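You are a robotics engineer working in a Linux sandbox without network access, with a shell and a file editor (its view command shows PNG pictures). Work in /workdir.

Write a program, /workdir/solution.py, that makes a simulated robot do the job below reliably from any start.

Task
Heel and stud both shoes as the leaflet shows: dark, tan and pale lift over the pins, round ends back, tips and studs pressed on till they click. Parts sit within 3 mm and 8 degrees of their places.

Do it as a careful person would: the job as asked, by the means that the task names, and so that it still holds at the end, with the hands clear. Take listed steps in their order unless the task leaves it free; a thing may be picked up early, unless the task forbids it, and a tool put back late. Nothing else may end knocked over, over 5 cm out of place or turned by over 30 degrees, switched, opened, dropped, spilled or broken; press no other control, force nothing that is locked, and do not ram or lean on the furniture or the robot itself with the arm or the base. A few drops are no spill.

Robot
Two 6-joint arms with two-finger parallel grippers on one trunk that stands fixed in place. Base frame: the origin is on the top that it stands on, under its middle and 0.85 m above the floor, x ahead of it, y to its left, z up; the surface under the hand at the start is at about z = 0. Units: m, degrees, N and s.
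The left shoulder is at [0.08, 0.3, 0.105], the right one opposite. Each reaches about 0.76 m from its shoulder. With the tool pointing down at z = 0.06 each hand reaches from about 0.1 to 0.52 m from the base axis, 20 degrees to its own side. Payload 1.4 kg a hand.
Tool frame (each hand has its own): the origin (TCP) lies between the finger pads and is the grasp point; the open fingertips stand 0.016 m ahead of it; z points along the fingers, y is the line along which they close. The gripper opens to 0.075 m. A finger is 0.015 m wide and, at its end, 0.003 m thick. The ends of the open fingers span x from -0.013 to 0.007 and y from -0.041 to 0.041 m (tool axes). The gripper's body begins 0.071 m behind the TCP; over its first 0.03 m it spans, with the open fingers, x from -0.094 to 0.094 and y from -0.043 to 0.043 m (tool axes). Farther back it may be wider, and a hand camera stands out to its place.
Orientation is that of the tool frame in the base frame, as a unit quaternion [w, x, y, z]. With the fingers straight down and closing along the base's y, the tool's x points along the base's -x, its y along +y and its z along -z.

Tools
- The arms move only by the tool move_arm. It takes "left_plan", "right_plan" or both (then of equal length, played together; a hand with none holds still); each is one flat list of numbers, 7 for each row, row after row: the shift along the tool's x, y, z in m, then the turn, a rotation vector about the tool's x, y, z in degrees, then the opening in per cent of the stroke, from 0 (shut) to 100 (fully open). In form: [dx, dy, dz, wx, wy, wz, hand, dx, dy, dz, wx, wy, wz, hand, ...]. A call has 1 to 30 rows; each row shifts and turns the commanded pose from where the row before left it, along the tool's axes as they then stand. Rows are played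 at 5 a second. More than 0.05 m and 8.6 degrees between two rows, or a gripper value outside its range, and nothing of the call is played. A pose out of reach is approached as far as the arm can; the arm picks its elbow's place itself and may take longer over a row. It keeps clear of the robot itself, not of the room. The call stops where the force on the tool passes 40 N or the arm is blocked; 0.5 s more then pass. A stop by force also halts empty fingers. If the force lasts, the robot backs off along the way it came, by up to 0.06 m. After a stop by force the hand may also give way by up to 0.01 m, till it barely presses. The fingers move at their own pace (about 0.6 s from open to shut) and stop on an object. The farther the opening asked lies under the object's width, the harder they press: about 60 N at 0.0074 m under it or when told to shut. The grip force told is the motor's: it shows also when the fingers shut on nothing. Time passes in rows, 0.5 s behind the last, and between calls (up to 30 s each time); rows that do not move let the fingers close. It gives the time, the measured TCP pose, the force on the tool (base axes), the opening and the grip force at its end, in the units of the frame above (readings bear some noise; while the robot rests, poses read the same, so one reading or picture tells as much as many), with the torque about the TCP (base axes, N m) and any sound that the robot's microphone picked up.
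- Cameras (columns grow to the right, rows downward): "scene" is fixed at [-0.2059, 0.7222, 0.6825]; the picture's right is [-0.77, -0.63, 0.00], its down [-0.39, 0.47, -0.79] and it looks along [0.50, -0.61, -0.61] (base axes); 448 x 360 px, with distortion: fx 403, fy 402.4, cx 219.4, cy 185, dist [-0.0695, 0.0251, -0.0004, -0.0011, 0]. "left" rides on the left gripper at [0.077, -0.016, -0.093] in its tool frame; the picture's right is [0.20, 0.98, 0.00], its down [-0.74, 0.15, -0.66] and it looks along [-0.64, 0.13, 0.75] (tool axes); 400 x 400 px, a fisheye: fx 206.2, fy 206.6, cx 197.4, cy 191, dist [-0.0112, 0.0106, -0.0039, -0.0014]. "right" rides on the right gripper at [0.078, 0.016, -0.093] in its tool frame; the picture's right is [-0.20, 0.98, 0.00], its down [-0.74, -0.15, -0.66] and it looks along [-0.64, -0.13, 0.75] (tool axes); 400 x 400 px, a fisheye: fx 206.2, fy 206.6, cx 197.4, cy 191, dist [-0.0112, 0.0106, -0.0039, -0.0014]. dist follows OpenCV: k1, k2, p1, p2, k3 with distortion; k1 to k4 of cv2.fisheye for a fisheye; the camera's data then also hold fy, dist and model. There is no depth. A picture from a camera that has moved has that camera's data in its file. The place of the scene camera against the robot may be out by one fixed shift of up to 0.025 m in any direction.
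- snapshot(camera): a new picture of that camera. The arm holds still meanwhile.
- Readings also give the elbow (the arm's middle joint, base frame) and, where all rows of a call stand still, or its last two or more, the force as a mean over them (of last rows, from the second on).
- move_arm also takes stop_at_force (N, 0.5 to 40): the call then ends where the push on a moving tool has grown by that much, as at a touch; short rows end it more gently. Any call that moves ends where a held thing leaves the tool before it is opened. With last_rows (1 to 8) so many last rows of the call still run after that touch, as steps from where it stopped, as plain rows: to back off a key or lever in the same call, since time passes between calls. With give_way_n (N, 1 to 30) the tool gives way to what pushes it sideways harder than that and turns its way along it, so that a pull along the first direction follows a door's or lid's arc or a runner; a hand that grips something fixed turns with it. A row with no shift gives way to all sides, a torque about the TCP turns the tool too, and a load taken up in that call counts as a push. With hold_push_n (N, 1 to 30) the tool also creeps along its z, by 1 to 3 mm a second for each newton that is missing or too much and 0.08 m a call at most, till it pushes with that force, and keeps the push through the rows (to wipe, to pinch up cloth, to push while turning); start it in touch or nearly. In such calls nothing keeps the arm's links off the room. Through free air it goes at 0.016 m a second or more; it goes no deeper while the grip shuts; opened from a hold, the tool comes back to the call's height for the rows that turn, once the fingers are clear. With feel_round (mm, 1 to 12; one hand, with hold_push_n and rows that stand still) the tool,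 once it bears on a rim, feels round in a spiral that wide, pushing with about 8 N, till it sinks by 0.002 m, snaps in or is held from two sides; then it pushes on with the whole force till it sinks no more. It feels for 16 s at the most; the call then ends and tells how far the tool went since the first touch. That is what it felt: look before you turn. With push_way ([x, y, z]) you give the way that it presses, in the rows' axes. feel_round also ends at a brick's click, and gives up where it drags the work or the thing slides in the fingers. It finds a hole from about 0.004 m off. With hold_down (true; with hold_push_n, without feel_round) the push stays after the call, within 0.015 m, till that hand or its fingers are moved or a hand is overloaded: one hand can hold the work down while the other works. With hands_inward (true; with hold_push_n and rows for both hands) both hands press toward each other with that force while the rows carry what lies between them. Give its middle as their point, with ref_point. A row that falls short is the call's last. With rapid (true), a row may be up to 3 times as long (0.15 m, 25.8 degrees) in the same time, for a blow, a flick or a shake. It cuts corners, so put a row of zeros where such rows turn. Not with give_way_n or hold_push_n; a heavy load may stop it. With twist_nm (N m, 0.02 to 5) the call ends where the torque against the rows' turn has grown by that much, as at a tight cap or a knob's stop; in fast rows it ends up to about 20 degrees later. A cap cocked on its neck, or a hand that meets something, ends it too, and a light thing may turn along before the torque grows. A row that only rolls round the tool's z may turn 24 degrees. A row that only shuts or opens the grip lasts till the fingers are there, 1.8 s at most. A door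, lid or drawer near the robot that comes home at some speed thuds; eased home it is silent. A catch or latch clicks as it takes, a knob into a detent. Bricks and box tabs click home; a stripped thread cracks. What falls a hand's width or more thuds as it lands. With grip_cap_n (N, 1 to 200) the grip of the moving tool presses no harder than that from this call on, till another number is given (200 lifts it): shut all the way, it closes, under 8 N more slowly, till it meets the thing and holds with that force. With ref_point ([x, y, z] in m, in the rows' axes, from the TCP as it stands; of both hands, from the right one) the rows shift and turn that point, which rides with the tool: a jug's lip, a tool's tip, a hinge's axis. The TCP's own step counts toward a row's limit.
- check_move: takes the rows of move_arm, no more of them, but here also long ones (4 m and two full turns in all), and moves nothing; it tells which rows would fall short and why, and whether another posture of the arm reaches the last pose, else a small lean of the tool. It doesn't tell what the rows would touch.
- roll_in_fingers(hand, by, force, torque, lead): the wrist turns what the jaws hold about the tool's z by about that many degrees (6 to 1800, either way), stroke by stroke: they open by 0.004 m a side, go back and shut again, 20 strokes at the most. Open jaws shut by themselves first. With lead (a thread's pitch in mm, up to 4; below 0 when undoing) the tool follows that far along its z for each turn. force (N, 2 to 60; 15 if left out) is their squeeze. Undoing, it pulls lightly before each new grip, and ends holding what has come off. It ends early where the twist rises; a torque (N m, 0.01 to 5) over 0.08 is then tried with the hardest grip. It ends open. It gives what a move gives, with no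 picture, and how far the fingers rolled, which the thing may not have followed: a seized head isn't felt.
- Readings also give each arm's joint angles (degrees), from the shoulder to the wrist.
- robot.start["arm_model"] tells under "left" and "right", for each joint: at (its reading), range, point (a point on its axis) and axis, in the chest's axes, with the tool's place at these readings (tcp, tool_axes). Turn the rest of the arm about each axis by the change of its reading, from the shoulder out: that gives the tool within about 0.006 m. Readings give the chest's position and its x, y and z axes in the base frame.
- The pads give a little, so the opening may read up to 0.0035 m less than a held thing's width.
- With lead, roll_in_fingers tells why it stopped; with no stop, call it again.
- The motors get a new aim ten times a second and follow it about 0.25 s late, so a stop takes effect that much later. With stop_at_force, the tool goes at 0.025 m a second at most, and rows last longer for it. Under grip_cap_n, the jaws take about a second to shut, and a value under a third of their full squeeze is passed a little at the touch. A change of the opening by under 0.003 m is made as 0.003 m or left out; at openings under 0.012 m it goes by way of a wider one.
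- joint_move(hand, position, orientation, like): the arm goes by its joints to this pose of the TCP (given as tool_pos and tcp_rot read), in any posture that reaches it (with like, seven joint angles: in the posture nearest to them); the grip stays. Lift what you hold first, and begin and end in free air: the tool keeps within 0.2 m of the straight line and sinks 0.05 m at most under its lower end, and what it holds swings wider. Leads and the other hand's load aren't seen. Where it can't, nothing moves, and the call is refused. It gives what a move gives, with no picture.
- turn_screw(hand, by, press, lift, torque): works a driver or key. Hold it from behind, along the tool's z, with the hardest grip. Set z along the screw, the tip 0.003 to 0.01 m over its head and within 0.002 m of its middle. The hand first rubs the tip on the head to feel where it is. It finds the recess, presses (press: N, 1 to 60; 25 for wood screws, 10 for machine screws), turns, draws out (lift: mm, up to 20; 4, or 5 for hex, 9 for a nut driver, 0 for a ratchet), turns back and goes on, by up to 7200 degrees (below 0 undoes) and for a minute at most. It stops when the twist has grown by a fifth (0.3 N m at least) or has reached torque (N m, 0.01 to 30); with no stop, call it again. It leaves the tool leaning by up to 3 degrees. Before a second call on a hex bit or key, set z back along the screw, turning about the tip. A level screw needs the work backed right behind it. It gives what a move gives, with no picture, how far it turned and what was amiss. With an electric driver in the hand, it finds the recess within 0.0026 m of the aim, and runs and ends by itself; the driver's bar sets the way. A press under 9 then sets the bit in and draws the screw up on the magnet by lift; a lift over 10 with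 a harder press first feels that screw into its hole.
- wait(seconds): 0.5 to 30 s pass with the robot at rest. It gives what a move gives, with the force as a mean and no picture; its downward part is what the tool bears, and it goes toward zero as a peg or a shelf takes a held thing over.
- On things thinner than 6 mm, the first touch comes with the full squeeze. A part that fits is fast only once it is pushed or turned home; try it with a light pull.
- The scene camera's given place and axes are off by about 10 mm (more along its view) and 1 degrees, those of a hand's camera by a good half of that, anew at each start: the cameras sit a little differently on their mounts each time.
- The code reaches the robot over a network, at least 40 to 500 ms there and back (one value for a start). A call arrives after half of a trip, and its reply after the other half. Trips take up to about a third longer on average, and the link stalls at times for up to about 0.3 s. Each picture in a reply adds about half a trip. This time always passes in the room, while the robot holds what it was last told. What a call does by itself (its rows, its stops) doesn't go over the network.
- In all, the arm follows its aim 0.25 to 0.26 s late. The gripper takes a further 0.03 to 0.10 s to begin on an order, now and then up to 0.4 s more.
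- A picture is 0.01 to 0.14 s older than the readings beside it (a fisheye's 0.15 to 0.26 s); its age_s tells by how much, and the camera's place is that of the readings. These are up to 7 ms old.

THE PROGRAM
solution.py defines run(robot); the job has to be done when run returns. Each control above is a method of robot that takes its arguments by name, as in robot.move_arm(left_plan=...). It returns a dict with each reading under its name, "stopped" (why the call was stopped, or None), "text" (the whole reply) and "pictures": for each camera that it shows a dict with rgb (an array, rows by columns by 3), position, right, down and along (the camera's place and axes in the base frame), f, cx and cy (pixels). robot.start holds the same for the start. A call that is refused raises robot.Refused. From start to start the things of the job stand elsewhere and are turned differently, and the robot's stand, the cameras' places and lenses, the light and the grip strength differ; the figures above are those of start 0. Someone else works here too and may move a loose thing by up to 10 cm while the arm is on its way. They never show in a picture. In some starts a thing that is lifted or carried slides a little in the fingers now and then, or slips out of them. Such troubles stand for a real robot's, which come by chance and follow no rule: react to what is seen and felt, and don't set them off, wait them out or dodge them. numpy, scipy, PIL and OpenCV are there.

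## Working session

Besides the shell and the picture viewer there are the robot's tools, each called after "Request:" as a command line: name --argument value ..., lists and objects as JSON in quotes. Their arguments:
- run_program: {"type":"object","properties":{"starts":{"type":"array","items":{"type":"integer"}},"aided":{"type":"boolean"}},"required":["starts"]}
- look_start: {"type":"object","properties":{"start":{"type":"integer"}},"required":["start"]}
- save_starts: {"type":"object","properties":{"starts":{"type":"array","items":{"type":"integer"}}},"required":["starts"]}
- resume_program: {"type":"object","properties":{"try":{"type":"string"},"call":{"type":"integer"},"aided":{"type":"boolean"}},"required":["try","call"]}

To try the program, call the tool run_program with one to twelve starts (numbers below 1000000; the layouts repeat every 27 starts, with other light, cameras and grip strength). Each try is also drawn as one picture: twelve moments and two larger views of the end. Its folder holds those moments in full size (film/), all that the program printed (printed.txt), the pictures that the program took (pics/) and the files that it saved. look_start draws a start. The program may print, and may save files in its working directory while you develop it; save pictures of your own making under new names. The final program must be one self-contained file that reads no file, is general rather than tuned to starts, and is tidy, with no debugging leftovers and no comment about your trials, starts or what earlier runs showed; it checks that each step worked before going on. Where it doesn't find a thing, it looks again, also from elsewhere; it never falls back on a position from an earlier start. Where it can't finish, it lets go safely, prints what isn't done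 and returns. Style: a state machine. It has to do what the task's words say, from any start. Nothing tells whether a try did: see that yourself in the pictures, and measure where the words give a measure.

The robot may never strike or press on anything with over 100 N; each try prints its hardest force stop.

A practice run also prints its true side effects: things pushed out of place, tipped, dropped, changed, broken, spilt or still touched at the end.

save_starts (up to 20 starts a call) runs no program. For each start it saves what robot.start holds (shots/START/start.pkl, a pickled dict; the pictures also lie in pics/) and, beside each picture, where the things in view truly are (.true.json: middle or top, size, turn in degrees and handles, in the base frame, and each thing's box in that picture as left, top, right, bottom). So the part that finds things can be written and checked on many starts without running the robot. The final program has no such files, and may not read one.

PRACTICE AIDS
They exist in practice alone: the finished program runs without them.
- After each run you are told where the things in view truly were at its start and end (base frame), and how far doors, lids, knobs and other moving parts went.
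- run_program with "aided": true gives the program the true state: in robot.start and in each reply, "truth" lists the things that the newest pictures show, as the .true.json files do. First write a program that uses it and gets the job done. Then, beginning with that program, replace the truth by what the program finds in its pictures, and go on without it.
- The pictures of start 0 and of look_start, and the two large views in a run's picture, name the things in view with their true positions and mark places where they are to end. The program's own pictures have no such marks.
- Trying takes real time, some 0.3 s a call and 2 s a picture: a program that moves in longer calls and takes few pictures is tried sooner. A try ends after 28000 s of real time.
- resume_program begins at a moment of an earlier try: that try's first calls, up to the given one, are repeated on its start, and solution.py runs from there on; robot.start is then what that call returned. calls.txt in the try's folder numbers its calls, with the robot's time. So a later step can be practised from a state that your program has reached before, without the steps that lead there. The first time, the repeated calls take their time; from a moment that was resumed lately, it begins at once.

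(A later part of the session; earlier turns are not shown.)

```bash
cd /workdir && cat src/k_job.py
```

```text
# ---------------------------------------------------------------------------- the job

class Job:
    """The state machine.  Each state is a method that returns the next one."""
    JACK_VIEWS = [([250, 120, 215], -60, 35), ([215, 170, 188], -100, 27), ([205, 70, 212], -15, 34),
                  ([300, 150, 215], -70, 35), ([180, 120, 215], -50, 30)]
    TABLE_VIEWS = [([385, 290, 140], 0, 3), ([230, 215, 145], -26, 2), ([230, 370, 145], 18, 2),
                   ([290, 300, 145], -50, 3), ([290, 300, 145], 50, 3), ([400, 230, 165], -40, 10),
                   ([330, 420, 145], 25, 3), ([170, 470, 145], 57, 3)]
    PARKING = ([300, 320, 150], 0, 15)
    MISSES = [(0, 0), (0, 0), (1.5, 0), (-1.5, 0), (0, 1.5), (0, -1.5), (2.8, 0), (-2.8, 0)]
    MOST_GRIPS, MOST_STOPS, MOST_TIME = 12, 15, 3600

    def __init__(self, robot):
        self.jack = Jack()
        self.todo = self.jack.places()
        self.heels, self.studs = HeelWork(robot, 'left', self.jack), StudWork(robot, 'right', self.jack)
        self.work = self.heels
        self.grip, self.stop, self.doubts = None, None, []
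        self.grips = self.searches = self.misses = self.taps = self.clicks = self.stops = 0

    @property
    def arm(self):
        return self.work.arm

    @property
    def bench(self):
        return self.work.bench

    @property
    def shape(self):
        return self.todo[0][0]

    @property
    def fast(self):
        """Whether the part at the next place has clicked, or needs no click."""
        return self.arm.clicks > self.clicks or self.shape not in (TIP, STUD)

    def run(self):
        state = self.calibrate
        while state:
            try:
                state = state()
            except (Stopped, self.arm.robot.Refused) as stop:
                self.stop, self.stops = stop, self.stops + 1
                state = self.recover if self.stops < self.MOST_STOPS + 3 else None
        self.report()

    def calibrate(self):
        """Find the jack, and with it how the arm and its camera differ from their readings."""
        work, arm = self.work, self.arm
        work.sight(None, Fingers(arm.opening), arm.look(), 0.5)
        good = 0
        for view_pose in self.JACK_VIEWS:
            self.bench.travel(work.pose(*view_pose))
            view = arm.look()
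            if work.see_jack(view) if good else work.find_jack(view):
                good += 1
                self.bench.ground.add(view)
            if good == 3:
                return self.survey
        return self.survey if good >= 2 else self.give_up

    def survey(self):
        """Map the arm's side of the table and list the loose parts there."""
        self.work.part = None
        for view_pose in self.TABLE_VIEWS[:3][::-1]:
            self.look_from(view_pose)
        return self.choose

    def look_from(self, view_pose):
        """Take stock from a pose, or from as near to it as there is room."""
        poses = [shifted(self.work.pose(*view_pose), [0, self.arm.chain.sign * out, up])
                 for out, up in ((0, 0), (15, 0), (30, 5), (45, 10), (60, 10), (0, 20), (-30, 10))]
        costs = [np.maximum(10 - self.bench.gaps(self.arm.belief.joints(T), Hand.STROKE).min(), 0) for T in poses]
        if min(costs) > 12:
            return
        self.bench.travel(poses[np.argmin(costs)], Hand.STROKE)
        view = self.arm.look()
        self.bench.ground.add(view)
        self.bench.ground.rebuild(self.bench.parts)
        self.work.take_stock(view)
        self.bench.ground.rebuild(self.bench.parts)

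    def search(self):
        """No part for the next place is known: look from elsewhere."""
        views = self.TABLE_VIEWS + self.JACK_VIEWS
        if self.searches >= 2 * len(views):
            return self.give_up
        self.look_from(views[self.searches % len(views)])
        self.searches += 1
        return self.choose

    def choose(self):
        """Pick the part for the next place that is easiest to take."""
        work = self.work
        work.part = None
        if self.grips >= self.MOST_GRIPS or self.stops >= self.MOST_STOPS or self.arm.clock > self.MOST_TIME:
            return self.give_up
        work.prepare(self.todo[0][1])
        looked_around, ranked = self.searches >= len(self.TABLE_VIEWS), []
        for part in self.bench.parts:
            if part.shape is self.shape and part.failures < 5 and (part.plain or looked_around):
                doubt = 40 * part.failures + 60 * (part.seen < 2) + 200 * (not part.plain)
                ranked += [(cost + doubt, part) for cost, _ in work.plan(part, False)[:1]]
        if not ranked:
            return self.search
        work.part = min(ranked, key=lambda pair: pair[0])[1]
        return self.reach

    def reach(self):
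        """Settle on a grip, go over the part and look whether it is still as known."""
        work, arm, part = self.work, self.arm, self.work.part
        self.grip = None
        for _, grip in work.plan(part)[:8]:
            T, held = work.grip_pose(part, grip)
            if arm.allows([shifted(T, 55 * UP), T]):
                self.grip = grip
                break
        if self.grip is None:
            part.failures += 2
            return self.choose
        self.bench.travel(shifted(T, 55 * UP), work.opening(part.shape, held))
        view = arm.look()
        work.take_stock(view)
        work.track(part)
        if not work.locate(part, view):
            return self.forget
        if part not in self.bench.parts:
            self.bench.parts.append(part)
        return self.close_in if self.grip_suits(held) else self.rethink

    def grip_suits(self, planned):
        work, part = self.work, self.work.part
        T, held = work.grip_pose(part, self.grip)
        turn = (inv(T) @ part.T)[:3, 2]
        return (angle(turn, planned[:3, 2]) < 20 and angle(held[:3, 2], planned[:3, 2]) < 9
                and work.grip_cost(part, self.grip)[0] < work.HARD)

    def rethink(self):
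        """The part lies otherwise than was thought."""
        self.work.part.failures += 0.7
        return self.choose

    def forget(self):
        """The part is not where it was: drop it from the list."""
        self.bench.parts = [part for part in self.bench.parts if part is not self.work.part]
        return self.choose

    def close_in(self):
        """Come down on the part in steps, correcting by a picture after each."""
        work, arm, part = self.work, self.arm, self.work.part
        planned = work.grip_pose(part, self.grip)[1]
        for height, pace in ((18, 10), (0, 4), (0, 2), (0, 2)):
            arm.steer(shifted(work.grip_pose(part, self.grip)[0], height * UP), pace)
            found = work.locate(part, arm.look())
            if height and not found:
                return self.forget
            if not self.grip_suits(planned):
                arm.rise(30)
                return self.rethink
            if height:
                work.settle(part)
            off = difference(arm.tool, work.grip_pose(part, self.grip)[0])
            if not height and (not found or abs(off[2]) < 0.9 and length(off[:2]) < 1.8):
                break
        return self.grasp

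    def grasp(self):
        """Shut the fingers, lift the part and check that it came along."""
        work, arm, part = self.work, self.arm, self.work.part
        self.grips += 1
        held = inv(arm.tool) @ part.T
        work.held = pose(work.grip_pose(part, self.grip)[1][:3, :3], held[:3, 3])
        work.held[1, 3] -= apply(work.held, part.shape.middle)[1]
        work.tracked = None
        arm.fingers(0, grip_cap_n=work.SQUEEZE)
        if not work.grips_part():
            arm.fingers(work.opening(part.shape, work.held))
            work.held, part.evidence = None, 0
            part.failures += 1
            part.bad_grips.append(self.grip)
            arm.rise(30)
            return self.choose
        self.bench.parts.remove(part)
        arm.rise(30, 8)
        return self.route

    def route(self):
        """Decide, from how the part sits in the fingers, whether it can be fitted so."""
        work = self.work
        if not work.measure(self.arm.look()):
            return self.lose
        if self.stops >= self.MOST_STOPS:
            return self.turn
        return self.carry if work.ready(work.held) else self.turn

    def turn(self):
        """Lay the part down so that the next grip is a better one."""
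        work, arm, part = self.work, self.arm, self.work.part
        ways = (way for way in work.ways_down(part, work.held)[:10] if arm.allows([shifted(way[1], 25 * UP), way[1]]))
        _, T, settled = next(ways, (0, part.T @ inv(work.held), part.T))
        self.bench.travel(shifted(T, 25 * UP), load=work.load())
        if not work.measure(arm.look()):
            return self.lose
        arm.steer(shifted(T, UP * (work.bottom(part.shape, settled) - work.bottom(part.shape, T @ work.held) - 2)), 4)
        settled = shifted(settled, (arm.tool @ work.held - settled)[:3, 3] * [1, 1, 0])
        arm.fingers(work.opening(part.shape, work.held))
        work.lay(part, settled)
        arm.rise(30, 10)
        work.track(part)
        work.locate(part, arm.look())
        return self.choose

    def carry(self):
        work = self.work
        self.bench.travel(work.hover(16) @ inv(work.held), load=work.load())
        self.misses, self.taps, self.clicks = 0, 0, self.arm.clicks
        return self.fit if work.check() else self.route

    def fit(self):
        """Get the part onto its pins or into its hole, aiming a little differently after a miss."""
        work, arm = self.work, self.arm
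        went_on = work.thread(self.MISSES[self.misses])
        if not work.grips_part():
            return self.lose
        if went_on or arm.clicks > self.clicks:
            return self.seat
        self.misses += 1
        arm.rise(max((work.hover(14) - arm.tool @ work.held)[2, 3], 0), 6)
        arm.anchor()
        if not work.measure(arm.look()):
            return self.lose
        return self.fit if self.misses < len(self.MISSES) and work.ready(work.held, 3) else self.turn

    def seat(self):
        """Press a tip or stud home, and let go."""
        work, arm = self.work, self.arm
        if not self.fast:
            arm.press(work.held[:3, 3], 27)
        arm.fingers(work.width(self.shape, work.held) + 9)
        work.held = None
        arm.rise(25, 8)
        return self.verify

    def verify(self):
        """Check by a picture that the part is in its place, and by its click that it is fast."""
        work, arm = self.work, self.arm
        view = arm.look()
        work.see_jack(view)
        there = work.in_place(view)
        if there and self.fast:
            return self.advance
        if there and self.taps < 3:
            return self.tap
        if there or arm.clicks > self.clicks:
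            self.doubts.append(self.name(self.todo[0]))
            return self.advance
        return self.survey

    def tap(self):
        """Press on the part with the shut fingertips."""
        work, arm = self.work, self.arm
        self.taps += 1
        top, heading, lean = work.tap_pose()
        at = Hand.CORNERS[0] - X
        arm.steer(tool_pose(top + 16 * UP, heading, lean, at), 10, 0)
        arm.anchor()
        work.see_jack(arm.look())
        arm.steer(tool_pose(work.tap_pose()[0] - 3 * UP, heading, lean, at), 3)
        arm.press(at, 28 + 2 * self.taps)
        arm.rise(28, 8, 30)
        return self.verify

    def advance(self):
        """Go on to the next place, with the other arm when the heels are done."""
        self.jack.fitted.append(self.todo.pop(0))
        self.grips = self.searches = 0
        self.clicks, self.work.part = self.arm.clicks, None
        if self.todo and (self.shape is not STUD or self.work is self.studs):
            return self.choose
        self.park()
        if not self.todo:
            return None
        self.work, self.clicks = self.studs, self.studs.arm.clicks
        return self.calibrate

    def lose(self):
        """The part has left the fingers.  Near its place it may have gone in all the same."""
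        work, arm = self.work, self.arm
        opening, work.held = work.width(self.shape, work.held) + 9, None
        near = length((arm.tool - work.target)[:3, 3]) < 70
        arm.fingers(opening)
        arm.rise(20, 8)
        return self.verify if near else self.survey

    def recover(self):
        """A move was stopped: get clear, and go on from what the fingers hold."""
        work, arm = self.work, self.arm
        if isinstance(self.stop, Stopped) and self.stop.struck:
            arm.retreat(40)
        arm.anchor()
        if work.held is not None:
            return self.route if work.grips_part() else self.lose
        if self.stops >= self.MOST_STOPS or not self.todo:
            return self.give_up
        if work.part in self.bench.parts:
            work.part.failures += 1
            work.part.bad_grips += [self.grip] * (self.grip is not None)
        elif work.part is not None:
            return self.verify
        return self.calibrate if self.bench.to_jack is None else self.choose

    def give_up(self):
        self.park()

    def park(self):
        self.bench.travel(self.work.pose(*self.PARKING), Hand.STROKE)

    @staticmethod
    def name(item):
        shape, place = item
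        return f"{shape.name} on the {'left' if place[1, 3] > 0 else 'right'} shoe"

    def report(self):
        if self.doubts:
            print('Not confirmed:', ', '.join(self.doubts))
        if self.todo:
            print('Not done:', ', '.join(self.name(item) for item in self.todo))
        if not self.todo and not self.doubts:
            print('Both shoes are heeled and studded.')


def run(robot):
    Job(robot).run()
```

```bash
cd /workdir && cat src/j_work.py
```

```text
# ---------------------------------------------------------------------------- handling the parts

class Work:
    """What an arm does with its parts.  `held` is the pose in the tool's frame of the part in its fingers."""
    REGRIP, HARD = 30, 400

    def __init__(self, robot, side, jack):
        self.arm, self.jack = Arm(robot, side), jack
        self.bench, self.belief = Bench(self.arm, jack), self.arm.belief
        self.part = self.held = self.tracked = self.place = None

    def pose(self, p, heading, lean):
        """A tool pose given for the left arm, mirrored for the right one."""
        sign = self.arm.chain.sign
        return tool_pose(np.multiply(p, [1, sign, 1]), heading * sign, lean)

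    def prepare(self, place):
        self.place = place

    @property
    def target(self):
        """The pose in the room that the next part is to have."""
        return self.belief.thing(Belief.JACK) @ self.place

    def sight(self, slot, shape, view, share, free=None):
        """Fit a shape where it is expected, and learn from the fit if it is a good one."""
        arm = self.arm
        fit = Sighting(view, shape, *self.belief.expect(slot, arm.q, arm.way), free)
        good = fit.share > share and fit.count >= 12 and fit.surprise < 6
        if good:
            self.belief.learn(slot, arm.q, arm.way, fit.Z, fit.information, fit.pull)
            view.pose = arm.camera
        return good

    def see_jack(self, view):
        free = view.free
        if self.held is not None:
            free = free & ~view.cover(apply(inv(self.belief.mount()) @ self.held, self.part.shape.corners), 4)
        for _ in range(2):
            if self.sight(Belief.JACK, self.jack, view, 0.55, free):
                self.bench.to_jack = inv(self.belief.thing(Belief.JACK))
                return True
            self.belief.loosen(Belief.JACK, [4, 4, 0, 0, 0, 1])
        return False

    def find_jack(self, view):
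        guess = pose(p=[255, 30, 0])
        for T in placings(view, self.jack, [moved(guess, [0, 0, 0, 0, 0, yaw]) for yaw in range(-20, 21, 4)],
                          square(108, 4), 3.0)[:4]:
            self.belief.place(Belief.JACK, T, [15, 15, 0.1, 0.05, 0.05, 4])
            if self.sight(Belief.JACK, self.jack, view, 0.65):
                self.bench.to_jack = inv(self.belief.thing(Belief.JACK))
                return True
        return False

    def take_stock(self, view):
        """Bring the list of loose parts up to date with a picture."""
        bench, eye = self.bench, view.pose[:3, 3]
        missed = list(bench.parts)
        for new in self.detect(TopView(view)):
            if self.jack.hides(apply(bench.to_jack, [new.middle]), apply(bench.to_jack, eye), 20)[0]:
                continue
            apart = [length(np.cross(old.middle - eye, unit(new.middle - eye))) + 99 * (old.shape is not new.shape)
                     for old in missed]
            if min(apart, default=99) < 0.4 * new.shape.radius + 10:
                old = missed.pop(int(np.argmin(apart)))
                old.seen, old.plain = min(old.seen + 1, 3), old.plain or new.plain
                self.merge(old, new, view)
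            else:
                bench.parts.append(new)
        for part in missed:
            around = part.middle + (part.shape.radius + 8) * CIRCLE
            if view.at(around)[1].all() and unit(eye - part.middle)[2] > 0.7:
                part.seen -= 1
        bench.parts = [part for part in bench.parts if part.seen > 0]

    def track(self, part):
        """Let the filter follow this part."""
        if part is self.tracked and length(self.belief.thing(Belief.PART)[:3, 3] - part.T[:3, 3]) < 3:
            self.belief.loosen(Belief.PART, [1, 1, 0.5, 1, 1, 1])
        else:
            self.belief.place(Belief.PART, part.T, [5, 5, 5, 3, 3, 4])
        self.tracked = part

    def settle(self, part):
        """Use what is known of the height at which a part rests."""

    def lay(self, part, settled):
        """List the part that the fingers have just let go."""
        part.T, part.seen, part.bad_grips, self.held = settled, 3, [], None
        self.bench.parts.append(part)

    def grip_cost(self, part, grip):
        T, held = self.grip_pose(part, grip)
        opening, floor = self.opening(part.shape, held), self.bottom(part.shape, part.T) + 6
        cost = self.bench.cost(T, opening, part, floor)
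        if cost < np.inf:
            cost += self.bench.cost(shifted(T, 50 * UP), opening, part)
        likeness = [abs(wrapped(grip[0] - bad[0])) / 2 + abs(grip[1] - bad[1]) for bad in part.bad_grips]
        return cost + sum(max(25 - gap, 0) for gap in likeness), held

    def plan(self, part, thorough=True):
        """The grips of a part with what each costs till the part can be fitted, the cheapest first."""
        plans, onward = [], {}
        options = sorted(((cost + extra, grip, held) for grip, extra in self.grips(part)
                          for cost, held in [self.grip_cost(part, grip)] if cost < self.HARD), key=lambda x: x[0])
        direct = min((cost for cost, _, held in options if self.ready(held)), default=np.inf)
        for cost, grip, held in options:
            if self.ready(held) and (cost == direct or cost < self.REGRIP):
                plans.append((cost, grip))
            elif cost + self.REGRIP < direct:
                key = tuple(np.round(self.grip_key(held)))
                if key not in onward:
                    ways = self.ways_down(part, held) if thorough else [(self.stages(held) * self.REGRIP,)]
                    onward[key] = ways[0][0] if ways else np.inf
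                plans.append((cost + self.REGRIP + onward[key], grip))
        return sorted((plan for plan in plans if plan[0] < self.HARD), key=lambda plan: plan[0])

    def ways_down(self, part, held):
        """Cost, tool pose and resulting pose for each way to lay a held part down, the best first."""
        ways, opening = [], self.opening(part.shape, held)
        for spot in self.bench.spots(part, part.shape.radius + 14):
            radial = bearing(spot - self.arm.chain.base)
            for released, settled, grip, extra in self.lay_downs(part.shape, held, spot, radial):
                T = released @ inv(held)
                cost = extra + self.bench.cost(T, opening, part, spot[2] + 6) + length(spot - part.middle) / 40
                if cost < self.HARD:
                    cost += self.bench.cost(self.grip_pose(Part(part.shape, settled), grip)[0], opening, part, spot[2] + 6)
                    ways.append((cost, T, settled))
        return sorted((way for way in ways if way[0] < self.HARD), key=lambda way: way[0])

    def load(self):
        return [] if self.held is None else apply(self.held, self.part.shape.corners[::6])

    def grips_part(self):
        """Whether the fingers stand as far apart as the held part is wide."""
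        return abs(self.arm.opening - self.width(self.part.shape, self.held) + 1) < 5

    @staticmethod
    def width(shape, held):
        return np.ptp(apply(held, shape.corners)[:, 1])

    def opening(self, shape, held):
        return min(self.width(shape, held) + 17, Hand.STROKE)

    @staticmethod
    def bottom(shape, T):
        points = np.vstack([shape.corners, STEM_END]) if shape is STUD else shape.corners
        return apply(T, points)[:, 2].min()

    def check(self):
        """Look at the held part and the shoes.  False if the part is gone or has turned too far to be fitted."""
        view = self.arm.look()
        if not self.measure(view):
            return False
        self.see_jack(view)
        return self.ready(self.held, 5)

    def servo(self, aim, near_enough):
        """Bring the held part to aim(), a pose in the room, looking after each move."""
        for _ in range(4):
            self.arm.steer(aim() @ inv(self.held), 4)
            if not self.check():
                return False
            if near_enough(difference(self.arm.tool @ self.held, aim())):
                break
        return True


class HeelWork(Work):
    """The lifts and tips: gripped lengthwise, and slid onto the pins from the left."""
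    SQUEEZE = 30

    @staticmethod
    def detect(top):
        return [Part(shape, T) for shape, T in top.heels()]

    @staticmethod
    def merge(old, new, view):
        if length(new.middle - view.pose[:3, 3]) < 280 or length(new.middle - old.middle) > 12:
            old.T = new.T

    def locate(self, part, view):
        if not self.sight(Belief.PART, part.shape, view, 0.6):
            return False
        part.T = self.belief.thing(Belief.PART)
        return part.shape in (heel_kinds(view, part.T) or HEELS)

    @staticmethod
    def grips(part):
        leans = (20, 0), (10, 4), (0, 12), (-12, 20), (-25, 30)
        return [((heading, lean), extra) for heading in (-90, 0, 90, 180) for lean, extra in leans]

    @staticmethod
    def grip_pose(part, grip):
        """The tool's pose for a grip, and the part's pose in the tool's frame."""
        (heading, lean), shape, T = grip, part.shape, part.T
        if angle(T[:3, 2], UP) < 5:
            T = pose(rot(UP * bearing(T[:3, 0])), T[:3, 3])
        pinch = Hand.pinch(lean, 2.4 if shape is TIP else 3.3)
        local = tool_pose(shape.middle if heading % 180 else 6 * X, heading, lean, pinch)
        return T @ local, inv(local)

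    @staticmethod
    def ready(held, slack=0):
        return held[1, 0] > 0.9 and 2 - slack < np.arcsin(-held[0, 2]) / RAD < 32 + slack

    @staticmethod
    def grip_key(held):
        return np.r_[held[1, :2], 5 * held[0, 2]]

    @staticmethod
    def stages(held):
        return 0.3

    @staticmethod
    def lay_downs(shape, held, spot, radial):
        for yaw in radial + 90 + np.arange(-90, 91, 15):
            T = pose(rot(UP * yaw), spot + UP * shape.height / 2 - rot(UP * yaw) @ shape.middle)
            yield T, T, (-90, 20), 0

    def measure(self, view):
        """Find the held part in a picture: first where it was, then as if it had slid."""
        to_camera = inv(self.belief.mount())
        turn = np.kron(np.eye(2), to_camera[:3, :3])
        fits = []
        for spread in ([0.6, 0.4, 0.6, 0.5, 1.2, 0.5], [4, 1, 4, 2, 8, 2]):
            covariance = turn @ np.diag(np.square(spread)) @ turn.T
            fits.append(Sighting(view, self.part.shape, to_camera @ self.held, covariance))
            if fits[0].share > 0.85 and fits[0].surprise < 4:
                break
        fit = fits[-1] if fits[-1].share > fits[0].share + 0.08 else fits[0]
        if fit.share > 0.6:
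            self.held = inv(to_camera) @ fit.Z
        return self.grips_part()

    @property
    def on_pins(self):
        """How far above its place the part stands when it rests on the pins' ends."""
        return Jack.PIN_TOP + self.part.shape.height / 2 - self.place[2, 3]

    @property
    def above(self):
        return (self.arm.tool @ self.held - self.target)[2, 3]

    def hover(self, height, miss=(0, 0)):
        return shifted(self.target, [miss[1], miss[0], self.on_pins + height])

    def thread(self, miss):
        """Lower the part onto the pins, aiming off by `miss`.  True if it went on."""
        arm, tip = self.arm, self.part.shape is TIP
        if not self.servo(lambda: self.hover(4, miss),
                          lambda off: length(off[:2]) < 0.9 and abs(off[2]) < 2.5 and length(off[3:]) < 2.5):
            return False
        arm.rise(self.on_pins - self.above - (6 if tip else 9), 2.5)
        if self.above > self.on_pins - (2 if tip else 5.5):
            arm.wobble(self.held[:3, 3], 3.5, 2)
        if not tip:
            if self.above > self.on_pins - 4.5:
                return False
            arm.rise(-self.above - 3, 6)
            if self.above > 2:
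                arm.wobble(self.held[:3, 3], 6, 1.5)
        if not self.check():
            return False
        off = difference(arm.tool @ self.held, self.target)
        return length(off[:2]) < 3.2 and off[2] < (3 if tip else 5) and length(off[3:]) < 8

    def in_place(self, view):
        shape = self.part.shape
        fit = Sighting(view, shape, *in_camera(view, self.target, [1.5, 1.5, 2, 2, 2, 3]))
        off = difference(view.pose @ fit.Z, self.target)
        return shape in heel_kinds(view, view.pose @ fit.Z) and length(off[:3]) < 4 and length(off[3:]) < 8

    def tap_pose(self):
        return apply(self.target, self.part.shape.middle + UP * self.part.shape.height / 2), -90, 12


class StudWork(Work):
    """The studs: gripped by the head at a slant, and dragged over the sole till the stem drops into its hole.

    A stud rests on its stem, on stem and rim, on its side or on its head: RESTS are those tilts.
    """
    SQUEEZE, SLANT = 55, 35
    RESTS = np.array([0, 42, 90, 180])
    LEANS = {0: 35, 42: -7, 90: -15, 180: -30}
    TILTS = np.arccos(-Outline.AXES[:, 2]) / RAD
    ODDNESS = np.minimum(np.abs(TILTS[:, None] - RESTS) / 1.5 + [0, 2, 2, 2], 9).min(1)
    least_lean = 28

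    def prepare(self, place):
        """Also find the least lean of the hand with which the arm reaches this hole."""
        super().prepare(place)
        hole, ahead = self.mouth()
        postures = ((lean, self.belief.joints(tool_pose(hole + 5 * UP, bearing(ahead), lean, Hand.pinch(35, 3))))
                    for lean in range(28, 42))
        self.least_lean = next((lean for lean, q in postures if q is not None and q[2] > 36), 42)

    def detect(self, top):
        parts = []
        for outline in top.studs():
            parts.append(Part(STUD, pose(p=outline.centre)))
            parts[-1].plain = outline.agreed >= 27
            self.project(parts[-1], outline)
        return parts

    def merge(self, old, new, view):
        if new.outline.toward[2] > 0.7 and old is not self.tracked:
            self.project(old, new.outline)

    def orient(self, part, outline):
        """Add an outline to what is known of where a stud's stem points, and give the weights of the axes."""
        part.outline = outline
        part.evidence = np.minimum(part.evidence - np.min(part.evidence), 14) + outline.cost
        weights = Outline.weights(self.ODDNESS + part.evidence)
        stem = unit(weights @ Outline.AXES)
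        tilt = angle(stem, -UP)
        rest = self.RESTS[np.abs(self.RESTS - tilt).argmin()]
        part.T = stud_pose(part.middle, self.tilted(rest if abs(rest - tilt) < 14 else tilt, bearing(stem)))
        return weights

    def project(self, part, outline):
        """Put a stud where its line of sight meets the height at which it rests."""
        centre = self.orient(part, outline) @ outline.centres
        height = part.T[2, 3] - self.bottom(STUD, part.T) + 8 * (self.bench.ground.beside(centre)[0] < 0)
        part.T[:3, 3] = centre + outline.toward * (height - centre[2]) / outline.toward[2]

    @staticmethod
    def tilted(tilt, heading):
        return compass(heading) * np.sin(tilt * RAD) - UP * np.cos(tilt * RAD)

    def lay(self, part, settled):
        super().lay(part, settled)
        part.evidence = (np.arccos(np.clip(Outline.AXES @ -settled[:3, 2], -1, 1)) / RAD / 12) ** 2

    def locate(self, part, view):
        arm, outline = self.arm, Outline(view, view.pose, part.middle, 7)
        if outline.agreed < 15:
            return False
        centre, information = outline.information(self.orient(part, outline))
        seen, turn = inv(view.pose) @ pose(p=centre), view.pose[:3, :3]
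        information = turn.T @ information @ turn
        expected, covariance = self.belief.expect(Belief.PART, arm.q, arm.way)
        gap = (seen - expected)[:3, 3]
        moved_off = gap @ np.linalg.solve(covariance[:3, :3] + np.linalg.inv(information), gap) > 16
        self.belief.loosen(Belief.PART, np.r_[np.full(3, 6 if moved_off else 0.15), 0, 0, 0])
        self.belief.learn(Belief.PART, arm.q, arm.way, seen, np.pad(information, (0, 3)))
        part.T[:3, 3] = self.belief.thing(Belief.PART)[:3, 3]
        return True

    def settle(self, part):
        """Use that a stud lies on the table, on the rack's plate or in one of the rack's holes."""
        on_plate = np.clip(-self.bench.ground.beside(part.middle)[0] / 10, -1, 1)
        heights = part.T[2, 3] - self.bottom(STUD, part.T) + np.array([0, 8, 12, 6])
        self.belief.rest(heights, [0.7, 0.7, 0.7, 8], np.array([5, 5, 10, 6]) + on_plate * np.array([5, -5, -5, 0]))
        part.T[:3, 3] = self.belief.thing(Belief.PART)[:3, 3]

    def grips(self, part):
        stem = -part.T[:3, 2]
        tilt = angle(stem, -UP)
        if np.sin(tilt * RAD) < 0.2:
            headings = [(heading, 0) for heading in range(0, 360, 12)]
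        else:
            swing = min(8 / np.sin(tilt * RAD) ** 2, 50)
            headings = [(bearing(stem) + side + off * swing, 5 * abs(off)) for side in (0, 180) for off in (-1, 0, 1)]
        slants = [max(self.SLANT, self.least_lean)] if tilt < 66 else []
        leans = {-30, -15, 5, 20, 35} | {round(slant - tilt) for slant in slants}
        return [((heading, lean), extra + (tilt < 66) * abs(lean + tilt - max(self.SLANT, self.least_lean)) / 4)
                for heading, extra in headings for lean in leans]

    @staticmethod
    def grip_pose(part, grip):
        """The tool's pose for a grip, and the stud's pose in the tool's frame once the fingers have squared it."""
        heading, lean = grip
        depth = np.interp(angle(part.T[:3, 2], UP), [45, 90, 180], [2.9, 5, 3.8])
        T = tool_pose(part.middle, heading, lean, Hand.pinch(lean, depth))
        held = inv(T) @ part.T
        return T, stud_pose(held[:3, 3], unit(-held[:3, 2] * [1, 0, 1]))

    @staticmethod
    def slant(held):
        """The angle from the fingers to the stem, toward the camera."""
        return np.arctan2(-held[0, 2], -held[2, 2]) / RAD

    def ready(self, held, slack=0):
        return self.least_lean - 5 - slack < self.slant(held) < 46 + slack

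    def grip_key(self, held):
        return [self.slant(held) / 10]

    def stages(self, held):
        return 1.3 * (abs(self.slant(held)) > 95) + 0.3

    @staticmethod
    def width(shape, held):
        return 18

    def lay_downs(self, shape, held, spot, radial):
        slant = self.slant(held)
        for tilt, slack, extra in ((0, 4, 5), (42, 16, 0), (90, 24, 1.2 * self.REGRIP), (180, 20, 2.4 * self.REGRIP)):
            for side in (1, -1):
                ideal = wrapped(slant - side * tilt)
                lean = np.clip(ideal, -20, 38)
                if abs(lean - ideal) > slack or side < 0 and tilt % 180 == 0:
                    continue
                for heading in radial + np.arange(-100, 101, 25):
                    released = tool_pose(spot, heading, lean, held[:3, 3]) @ held
                    released = shifted(released, UP * (spot[2] - self.bottom(shape, released)))
                    next_heading = radial if tilt % 180 == 0 else heading + 90 - 90 * side
                    settled = stud_pose(released[:3, 3], self.tilted(tilt, next_heading + 180))
                    settled = shifted(settled, UP * (spot[2] - self.bottom(shape, settled)))
                    yield released, settled, (next_heading, self.LEANS[tilt]), extra + abs(lean - ideal) / 3

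    def measure(self, view):
        """Find the held stud in a picture."""
        outline = Outline(view, self.belief.mount(), self.held[:3, 3], 2)
        if outline.agreed >= 9:
            turned = np.arccos(np.clip(Outline.AXES @ -self.held[:3, 2], -1, 1)) / RAD
            weights = Outline.weights(outline.cost + np.minimum((turned / 4) ** 2, 4 + turned / 4) + 99 * (turned > 35)
                                      + (Outline.AXES[:, 1] / 0.06) ** 2)
            centre, information = outline.information(weights)
            prior = np.diag([1.2, 0.6, 1.2]) ** 2
            centre = self.held[:3, 3] + np.linalg.solve(information + np.linalg.inv(prior),
                                                        information @ (centre - self.held[:3, 3]))
            self.held = stud_pose(centre, unit((weights @ Outline.AXES) * [1, 0, 1]))
        return self.grips_part()

    def mouth(self):
        """The mouth of the hole, and the level direction from the arm toward it."""
        hole = apply(self.target, -5 * UP)
        return hole, unit((hole - self.arm.chain.base) * [1, 1, 0])

    def hover(self, height, miss=(0, 0)):
        hole, ahead = self.mouth()
        end = hole + (5 + miss[1]) * ahead + miss[0] * np.cross(UP, ahead) + height * UP
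        return tool_pose(end, bearing(ahead), min(self.slant(self.held) + 15, 52), apply(self.held, STEM_END)) @ self.held

    def thread(self, miss):
        """Drag the tilted stem back over its hole and stand it up.  True if it went in."""
        arm, ahead = self.arm, self.mouth()[1]
        side = np.cross(UP, ahead)
        if not self.servo(lambda: self.hover(7, miss),
                          lambda off: abs(off[:3] @ side) < 1.2 and abs(off[:3] @ ahead) < 2.5 and abs(off[2]) < 5):
            return False
        end, slant = apply(self.held, STEM_END), self.slant(self.held)
        arm.rise(self.mouth()[0][2] - apply(arm.tool, end)[2] - 5, 2.5)
        T, aims = arm.chain.fk(arm.q), []
        for k in range(13):
            force = -3.5 * UP - 2 * min(1, k / 4) * ahead + 1.5 * np.cos(90 * k * RAD) * side
            aims.append(arm.pushing(arm.chain.ik(shifted(T, -k * ahead), True), end, force))
        arm.play(aims)
        T, aims = arm.chain.fk(arm.q), []
        swing = angle(arm.tool[:3, 2], -UP) - max(slant + 2, self.least_lean - 2)
        for k in range(14):
            R = rot(side * swing * np.clip((k - 2) / 10, 0, 1)) @ T[:3, :3]
            force = -6 * UP + (k < 13) * (2 * compass(60 * k) - ahead)
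            aims.append(arm.pushing(arm.chain.ik(pose(R, apply(T, end) - R @ end), True), end, force))
        arm.play(aims)
        for again in (True, False):
            if not self.check():
                return False
            off = apply(arm.tool @ self.held, STEM_END) - self.mouth()[0]
            if off[2] < -2.5 and abs(off @ side) < 2.5 and abs(off @ ahead) < 4.5:
                return True
            if not again or length(off[:2]) > 3:
                return False
            arm.wobble(end, 4, 3)

    def in_place(self, view):
        centre = self.target[:3, 3]
        outline = Outline(view, view.pose, centre, 4)
        if outline.agreed < 12:
            return False
        weights = Outline.weights(outline.cost + (self.TILTS / 6) ** 2)
        return length(np.cross(weights @ outline.centres - centre, outline.toward)) < 3

    def tap_pose(self):
        return apply(self.target, 4.5 * UP), bearing(self.mouth()[1]), max(33, self.least_lean + 2)
```

```bash
cd /workdir && cat src/i_bench.py src/h_arm.py
```

```text
# ---------------------------------------------------------------------------- what is in an arm's way

class Part:
    """A loose part and what is known about it."""

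    def __init__(self, shape, T):
        self.shape, self.T = shape, T
        self.seen, self.plain = 1, True
        self.failures, self.bad_grips = 0, []
        self.outline, self.evidence = None, 0

    @property
    def middle(self):
        return apply(self.T, self.shape.middle)

    def distance(self, points):
        if self.shape is STUD:
            return length(points - self.middle) - 11
        return box_distance(apply(inv(self.T), points), self.shape.low - 5 * UP, self.shape.high + 5 * UP)


class Ground:
    """Map of heights, from colours: bare wood, pale boards, what lies on those, and other things.

    Other things count as low at their rims and as tall farther in; so does what has not been seen.
    The leaflet, ahead on the left, leans back.  The press, far out on the right, has a lever that
    reaches over the table toward the robot.
    """
    PITCH = 2
    BOTTOMS, TOPS, SLOPES = np.array([[-99, 8, 0], [-99, 18, 0], [-99, 40, 0], [-99, 900, 0], [-99, 900, 0.45],
                                      [170, 900, 0]]).T[..., None]

    def __init__(self, open_corners):
        self.points = level_grid(np.arange(-100, 760, self.PITCH), np.arange(-760, 760, self.PITCH), 8)
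        size = self.points.shape[:2]
        self.warmth, self.weight = np.zeros(size), np.zeros(size)
        self.footprints = np.zeros(size, np.uint8)
        self.corners = list(open_corners)
        self.open = self.within(self.corners, 45)
        self.rebuild([])

    def cells(self, points):
        cells = np.round((np.asarray(points)[..., :2] - self.points[0, 0, :2]) / self.PITCH).astype(int)
        return np.clip(cells, 0, np.array(self.points.shape[:2]) - 1)

    def within(self, corners, margin):
        mask = np.zeros(self.points.shape[:2], np.uint8)
        cv2.fillConvexPoly(mask, cv2.convexHull(self.cells(corners)[:, ::-1].astype(np.int32)), 1)
        return self.PITCH * depth_in(mask == 0) <= margin

    def add(self, view):
        colour, seen = view.at(self.points)
        red, green, blue = np.moveaxis(colour, -1, 0)
        warmth = (red - blue) / (green + 1)
        steepness = unit(view.pose[:3, 3] - self.points)[..., 2]
        plain = seen & (steepness > 0.45) & (green > 0.45 * view.light) & (red > 0.92 * green) & (warmth < 0.8)
        self.weight += plain * steepness ** 10
        self.warmth += plain * steepness ** 10 * warmth

    def board(self, warmth, near):
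        """Masks of the pale patches with a sharp rim, and of the rectangle round the largest group of them."""
        values, split = warmth[near], 0.33
        for _ in range(5):
            if (values < split).any() and (values > split).any():
                split = (np.percentile(values[values < split], 30) + np.median(values[values > split])) / 2
        patches = cv2.connectedComponents(morph(near & (warmth < split), cv2.MORPH_OPEN, 5).view(np.uint8))[1]
        pale = np.zeros_like(near)
        for patch in sorted((patches == k + 1 for k in range(patches.max())), key=lambda patch: -patch.sum()):
            rim, level = morph(patch, cv2.MORPH_DILATE, 9) & near & (warmth > split), np.median(warmth[patch])
            if (patch.sum() > 120 and rim.any() and np.median(warmth[rim]) > level + 0.13
                    and abs(level - np.median(warmth[pale if pale.any() else patch])) < 0.05):
                pale |= patch
        if not pale.any():
            return pale, pale
        groups = cv2.connectedComponents(morph(pale, cv2.MORPH_DILATE, 25).view(np.uint8))[1] * pale
        members = self.points[groups == np.bincount(groups[pale]).argmax(), :2]
        return pale, self.within(cv2.boxPoints(cv2.minAreaRect(members.astype(np.float32))), 0)

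    def rebuild(self, parts):
        for part in parts:
            radius = int((part.shape.radius + 6) / self.PITCH)
            cv2.circle(self.footprints, self.cells(part.middle)[::-1].tolist(), radius, 1, -1)
        self.corners += [part.middle[:2] for part in parts if part.seen > 1]
        plain, footprints = self.weight > 0, self.footprints > 0
        warmth = self.warmth / (self.weight + 1e-9)
        pale, board = self.board(warmth, self.within(self.corners, 45) & (self.weight > 0.02))
        level = np.median(warmth[pale]) if pale.any() else 0.15
        cold, wood = plain & (warmth < level + 0.1), morph(plain & (warmth > level + 0.06), cv2.MORPH_OPEN, 5)
        groups = cv2.connectedComponents(wood.view(np.uint8))[1]
        other = ~(board | wood & np.isin(groups, groups[self.open]))
        tall = (self.PITCH * depth_in(other) > 22) & ~self.open & ~footprints
        x, y = self.points[..., 0], self.points[..., 1]
        leaflet = tall & (x > 420) & (y > 60) & (y < 520)
        lever = cv2.dilate((tall & (y < -430)).view(np.uint8), np.ones((50, 1)), anchor=(0, 0)) > 0
        other = morph(other & ~footprints, cv2.MORPH_OPEN, 9)
        raised = morph(board & ~cold & ~footprints, cv2.MORPH_OPEN, 7)
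        self.fields = self.PITCH * np.array([depth_in(~solid) - depth_in(solid)
                                             for solid in (board, raised, other, tall & ~leaflet, leaflet, lever)])

    def beside(self, points):
        """Level distances of points from the solids of each height."""
        cells = self.cells(points)
        return self.fields[:, cells[..., 0], cells[..., 1]]

    def distance(self, points, floor):
        """Distance of points from the table and from all that is higher than `floor` for each."""
        z = points[:, 2]
        beside = self.beside(points) + self.SLOPES * np.maximum(z - 40, 0)
        above = np.maximum(z - self.TOPS, self.BOTTOMS - z)
        distance = np.hypot(np.maximum(beside, 0), np.maximum(above, 0)) + np.minimum(np.maximum(beside, above), 0)
        return np.minimum(np.where(self.TOPS > floor, distance, 99).min(0), np.where(floor < 0, z, 99))


class Bench:
    """The table as one arm knows it, and that arm's ways over it."""

    def __init__(self, arm, jack):
        self.arm, self.jack = arm, jack
        self.parts, self.bumps, self.to_jack = [], [], None
        self.ground = Ground([corner[:2] * [1, side] for corner in (arm.chain.base, arm.tool[:3, 3]) for side in (1, -1)])

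    def distance(self, points, but=None):
        """Distance of points from the robot's stand, the jack and the parts but one."""
        distances = [column_distance(points, [-30, 0], 40, 900)]
        for side in (1, -1):
            distances += [box_distance(points, [20, 300 * side - 105, -20], [105, 300 * side + 105, 12]),
                          column_distance(points, [60, 300 * side], 45, 150)]
        if self.to_jack is None:
            distances.append(box_distance(points, [60, -180, 0], [480, 220, 150]))
        else:
            distances.append(self.jack.distance(apply(self.to_jack, points)))
        return np.min(distances + [part.distance(points) for part in self.parts if part is not but], 0)

    def gaps(self, q, opening, but=None, load=(), floor=-1):
        """Room left round each ball of the hand and its load.  Fingertips may touch what is under `floor`."""
        chain, belief = self.arm.chain, self.arm.belief
        centres, radii = Hand.balls(opening, chain.sign)
        centres, radii = np.vstack([centres, *load]), np.r_[radii, np.full(len(load), 4)]
        T, joints, _ = chain.links(q + belief.x[Belief.OFFSET])
        motor = joints[4] + 55 * unit((joints[3] - joints[1]) * [1, 1, 0]) - 10 * UP
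        points = apply(belief.stand(), np.vstack([apply(T, centres), joints[3:5], motor, 0.7 * joints[3] + 0.3 * joints[2]]))
        floors = np.r_[np.where(centres[:, 2] > -10, floor, -1), -1, -1, -1, -1]
        gaps = np.minimum(self.distance(points, but), self.ground.distance(points, floors)) - np.r_[radii, 45, 45, 40, 40]
        spans = length((apply(T, [[-44, 0, -80], chain.camera[:3, 3]]) - chain.base)[:, :2])
        bumps = [4 * (np.abs(q - bump)[:4].max() - 5) for bump in self.bumps]
        return np.r_[gaps, (spans - [143, 90]) / 2, bumps]

    def cost(self, T, opening, but=None, floor=-1):
        """How bad a tool pose is: infinite out of reach, large where the hand comes near things."""
        q = self.arm.belief.joints(T)
        margin = self.arm.chain.margin(q)
        if margin < 2.5:
            return np.inf
        lack = np.maximum(-self.gaps(q, opening, but, floor=floor), 0)
        return lack.max() ** 2 + lack.sum() / 4 + 2 * max(7 - margin, 0) + (q[5] / 60) ** 2

    def spots(self, part, room):
        """A few places near a part, well apart, with flat and free ground this far around."""
        points = self.ground.points[::5, ::5].reshape(-1, 3)
        offset = points - self.arm.chain.base
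        points = points[(abs(length(offset[:, :2]) - 275) < 85) & (offset[:, 0] > 90)]
        board, *higher = self.ground.beside(points)
        points[:, 2] = 8 * (board < 0)
        free = np.min([abs(board), *higher, self.distance(points + 8 * UP, part)], 0)
        rank = (length(points - part.middle) / 10 + 5 * np.maximum(room - free, 0) - np.minimum(free, 2.5 * room) / 3
                + np.maximum(np.abs(points[:, 1]) - 330, 0) / 5)
        spots = []
        for k in np.argsort(rank)[:400]:
            if len(spots) < 4 and free[k] > room - 8 and all(length(points[k] - other) > 60 for other in spots):
                spots.append(points[k])
        return spots

    def travel(self, T, grip=None, but=None, load=()):
        """Go to T: up, across at the lowest height that is clear, and down."""
        arm = self.arm
        opening = max(arm.opening, grip or 0)
        start, goal = arm.tool, arm.belief.joints(T)
        if arm.chain.margin(goal) < -8:
            raise Stopped('out of reach')
        goal = np.clip(goal, Chain.LOW + 1.5, Chain.HIGH - 1.5)
        best, most = None, -np.inf
        for height in (0, 50, 75, 105, 140, 175, 200, 225, 250):
            ends = [shifted(S, UP * max(height - S[2, 3], 0)) for S in (start, T)]
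            rise = arm.line(ends[0], 30, start) if height > start[2, 3] + 3 else [arm.q]
            fall = arm.line(ends[1], 30, T)[::-1] + [goal] if height > T[2, 3] + 3 else [goal]
            across = arm.ramp([rise[-1], fall[0]])
            probes = np.linspace(rise[-1], fall[0], 2 * len(across) + 1)
            gap = min(self.gaps(q, opening, but, load).min() for q in probes)
            if gap > most + 2:
                best, most = rise + across + fall[1:], gap
            if gap > 10:
                break
        try:
            arm.follow(best[:-1] + [goal + 0.3 * (best[-2] - goal), goal], grip)
        except Stopped as stop:
            self.bumps += [arm.q] * stop.struck
            raise
        arm.anchor()
        if np.abs(arm.q - goal).max() > 6:
            arm.aim = arm.q.copy()
            raise Stopped('fell short')

# ---------------------------------------------------------------------------- moving an arm

class Stopped(Exception):
    """A move ended before its last row."""

    @property
    def struck(self):
        return 'force' in str(self) or 'blocked' in str(self)


class Arm:
    """One arm with its camera.  The joints are soft, so aims lead the wanted readings by their friction."""
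    LAG, LAG_PER_LOAD = np.array([[0.22, 0.19, 0.15, 0.36, 0.26, 0.27], [0, 0.08, 0.1, 0.26, 1.2, 0]])
    GIVE = 1 / np.array([64, 64, 64, 8, 8, 8]) / RAD
    ROW_SHIFT, ROW_TURN = 45.0, 8.2

    def __init__(self, robot, side):
        self.robot, self.side = robot, side
        self.chain = Chain(side)
        self.belief = Belief(self.chain)
        self.friction = np.ones(6)
        self.q, self.way = None, np.zeros(6)
        self.grip, self.clicks = Hand.STROKE, 0
        self.read(robot.start)
        self.aim, self.trail = self.q.copy(), [self.q.copy()]

    @property
    def tool(self):
        return self.belief.tool(self.q, self.way)

    @property
    def camera(self):
        return self.tool @ self.belief.mount()

    def read(self, reply):
        w, x, y, z = reply[self.side + '_tcp_rot']
        place = np.asarray(reply[self.side + '_tool_pos']) * 1000
        self.update(self.chain.ik(pose(Rotation.from_quat([x, y, z, w]).as_matrix(), place), True))
        self.opening = reply[self.side + '_opening'] * 1000
        self.clicks += 'snap' in str(reply.get('heard'))
        self.clock = reply['clock']

    def update(self, q):
        if self.q is not None:
            travel = np.where(np.abs(q - self.q) > 0.1, q - self.q, 0)
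            self.way = np.clip(self.way + travel / 0.17, -1, 1)
            self.belief.wander(travel)
        self.q = q

    def look(self, picture=None):
        view = View(picture or self.robot.snapshot(camera=self.side)['pictures'][self.side])
        self.update(self.chain.ik(view.read @ inv(self.chain.camera), True))
        view.pose = self.camera
        for finger in Hand.fingers(self.opening):
            view.free &= ~view.cover(apply(inv(self.belief.mount()), finger), 2)
        return view

    def plan(self, aims):
        poses = [self.chain.fk(q) for q in aims]
        steps = [inv(before) @ after for before, after in zip(poses, poses[1:])]
        return [float(value) for step in steps
                for value in (*step[:3, 3] / 1000, *rotvec(step[:3, :3]), 100 * self.grip / Hand.STROKE)]

    def play(self, aims, grip=None, **options):
        """Command these joint angles, one a row, and an opening in mm."""
        self.grip = self.grip if grip is None else float(np.clip(grip, 0, Hand.STROKE))
        aims = self.ramp([self.aim, *aims], self.ROW_SHIFT + 4, self.ROW_TURN + 0.3)
        for first in range(0, len(aims), 30):
            rows = [self.aim, *aims[first:first + 30]]
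            reply = self.robot.move_arm(**{self.side + '_plan': self.plan(rows)}, **options)
            self.read(reply)
            if reply['stopped']:
                self.trail += rows[1:np.argmin(length(np.array(rows) - self.q))]
                self.aim = self.q.copy()
                raise Stopped(reply['stopped'])
            self.aim, self.trail = rows[-1], self.trail[-90:] + rows[1:]

    def retreat(self, far):
        """Go back along the way that the arm came, till the tool is this far from here."""
        here, back = self.chain.fk(self.q)[:3, 3], [self.aim]
        while self.trail and length(self.chain.fk(back[-1])[:3, 3] - here) < far:
            back.append(self.trail.pop())
        trail = list(self.trail)
        try:
            self.play(back)
        finally:
            self.trail = trail

    def ramp(self, corners, shift=ROW_SHIFT, turn=ROW_TURN):
        """Joint angles that lead through the corners in steps no longer than given, without the first."""
        rows = []
        for a, b in zip(corners, corners[1:]):
            count = 1
            while True:
                poses = [self.chain.fk(q) for q in np.linspace(a, b, count + 1)]
                steps = np.array([difference(T, S) for S, T in zip(poses, poses[1:])])
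                excess = max(length(steps[:, :3]).max() / shift, length(steps[:, 3:]).max() / turn)
                if excess <= 1:
                    break
                count = max(count + 1, int(count * excess))
            rows += list(np.linspace(a, b, count + 1)[1:])
        return rows

    def follow(self, path, grip=None):
        """Make the readings follow a path of joint angles, and come to rest at its end."""
        last, way, lead, aims = self.q, self.way, self.aim - self.q, []
        usual = self.LAG + self.LAG_PER_LOAD * np.abs(self.chain.weight(path[-1]))
        least, spare = self.friction * usual, 0.6 * (np.abs(path[-1] - self.q).max() < 2.5)
        lag = np.clip(lead, [-least - spare, least], [-least, least + spare])
        for q in path:
            turning = np.abs(q - last) > 0.12
            way = np.where(turning, np.sign(q - last), way)
            last = np.where(turning, q, last)
            lead = np.where(turning, np.where(way > 0, lag[1], lag[0]), lead)
            aims.append(last + lead - self.belief.x[Belief.PLAY] * way * (last != self.q))
        start = self.q
        self.play(aims + aims[-1:], grip)
        seen = np.clip(way * (self.aim - self.q) / usual, 0.2, 1.9)
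        self.friction += 0.1 * (seen - self.friction) * ((path[-1] - start) * way > 1)
        self.way = way

    def line(self, T, pace, start=None):
        """Joint angles along the straight way to the true tool pose T."""
        start = self.tool if start is None else start
        d = difference(T, start)
        count = int(max(length(d[:3]) / pace, length(d[3:]) / 7)) + 1
        path = [self.belief.joints(moved(start, d * (k + 1) / count)) for k in range(count)]
        return [np.clip(q, Chain.LOW + 2, Chain.HIGH - 2) for q in path if q is not None] or [self.q]

    def steer(self, T, pace=12.0, grip=None):
        self.follow(self.line(T, pace), grip)

    def anchor(self):
        """Tie the commanded pose, which drifts from call to call, to the aim again."""
        T = self.chain.fk(self.aim)
        x, y, z, w = Rotation.from_matrix(T[:3, :3]).as_quat()
        try:
            self.read(self.robot.joint_move(hand=self.side, position=(T[:3, 3] / 1000).tolist(),
                                            orientation=[w, x, y, z]))
        except self.robot.Refused:
            pass

    def allows(self, poses):
        """Whether the robot would let the tool pass through these true poses."""
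        path = [self.aim] + [self.belief.joints(T) for T in poses]
        if any(q is None for q in path):
            return False
        plan = self.plan([path[0], *np.linspace(path[0], path[1], 4)[1:], *path[2:]])
        try:
            text = self.robot.check_move(**{self.side + '_plan': plan})['text']
        except self.robot.Refused:
            return True
        return not any(f'row {row}:' in text for row in range(3, 3 + len(poses)))

    def pushing(self, q, at, force):
        """The aim that makes the tool point `at` push with a force while the joints stand at q."""
        return q + self.GIVE * self.chain.torques(q, at, force)

    def rise(self, height, pace=15.0, grip=None):
        self.steer(shifted(self.tool, UP * height), pace, grip)

    def wobble(self, at, down, around):
        """Bear down on the tool point `at` while a sideways force goes round, swelling and fading."""
        forces = [around * min(1, (k + 1) / 4, (12 - k) / 4) * compass(72 * k) - down * UP for k in range(13)]
        self.play([self.pushing(self.q, at, force) for force in forces])

    def press(self, at, most):
        """Press down on the tool point `at`, harder and harder till a click is heard, and ease off."""
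        q, clicks = self.q.copy(), self.clicks
        try:
            for force in np.linspace(most / 2, most, 3):
                self.play(self.ramp([self.aim, self.pushing(q, at, -force * UP)], 15, 4))
                if self.clicks > clicks:
                    break
        except Stopped:
            return
        self.play(self.ramp([self.aim, self.pushing(q, at, -2 * UP)], 25, 6))

    def fingers(self, opening, **options):
        self.play([self.aim], opening, **options)
```

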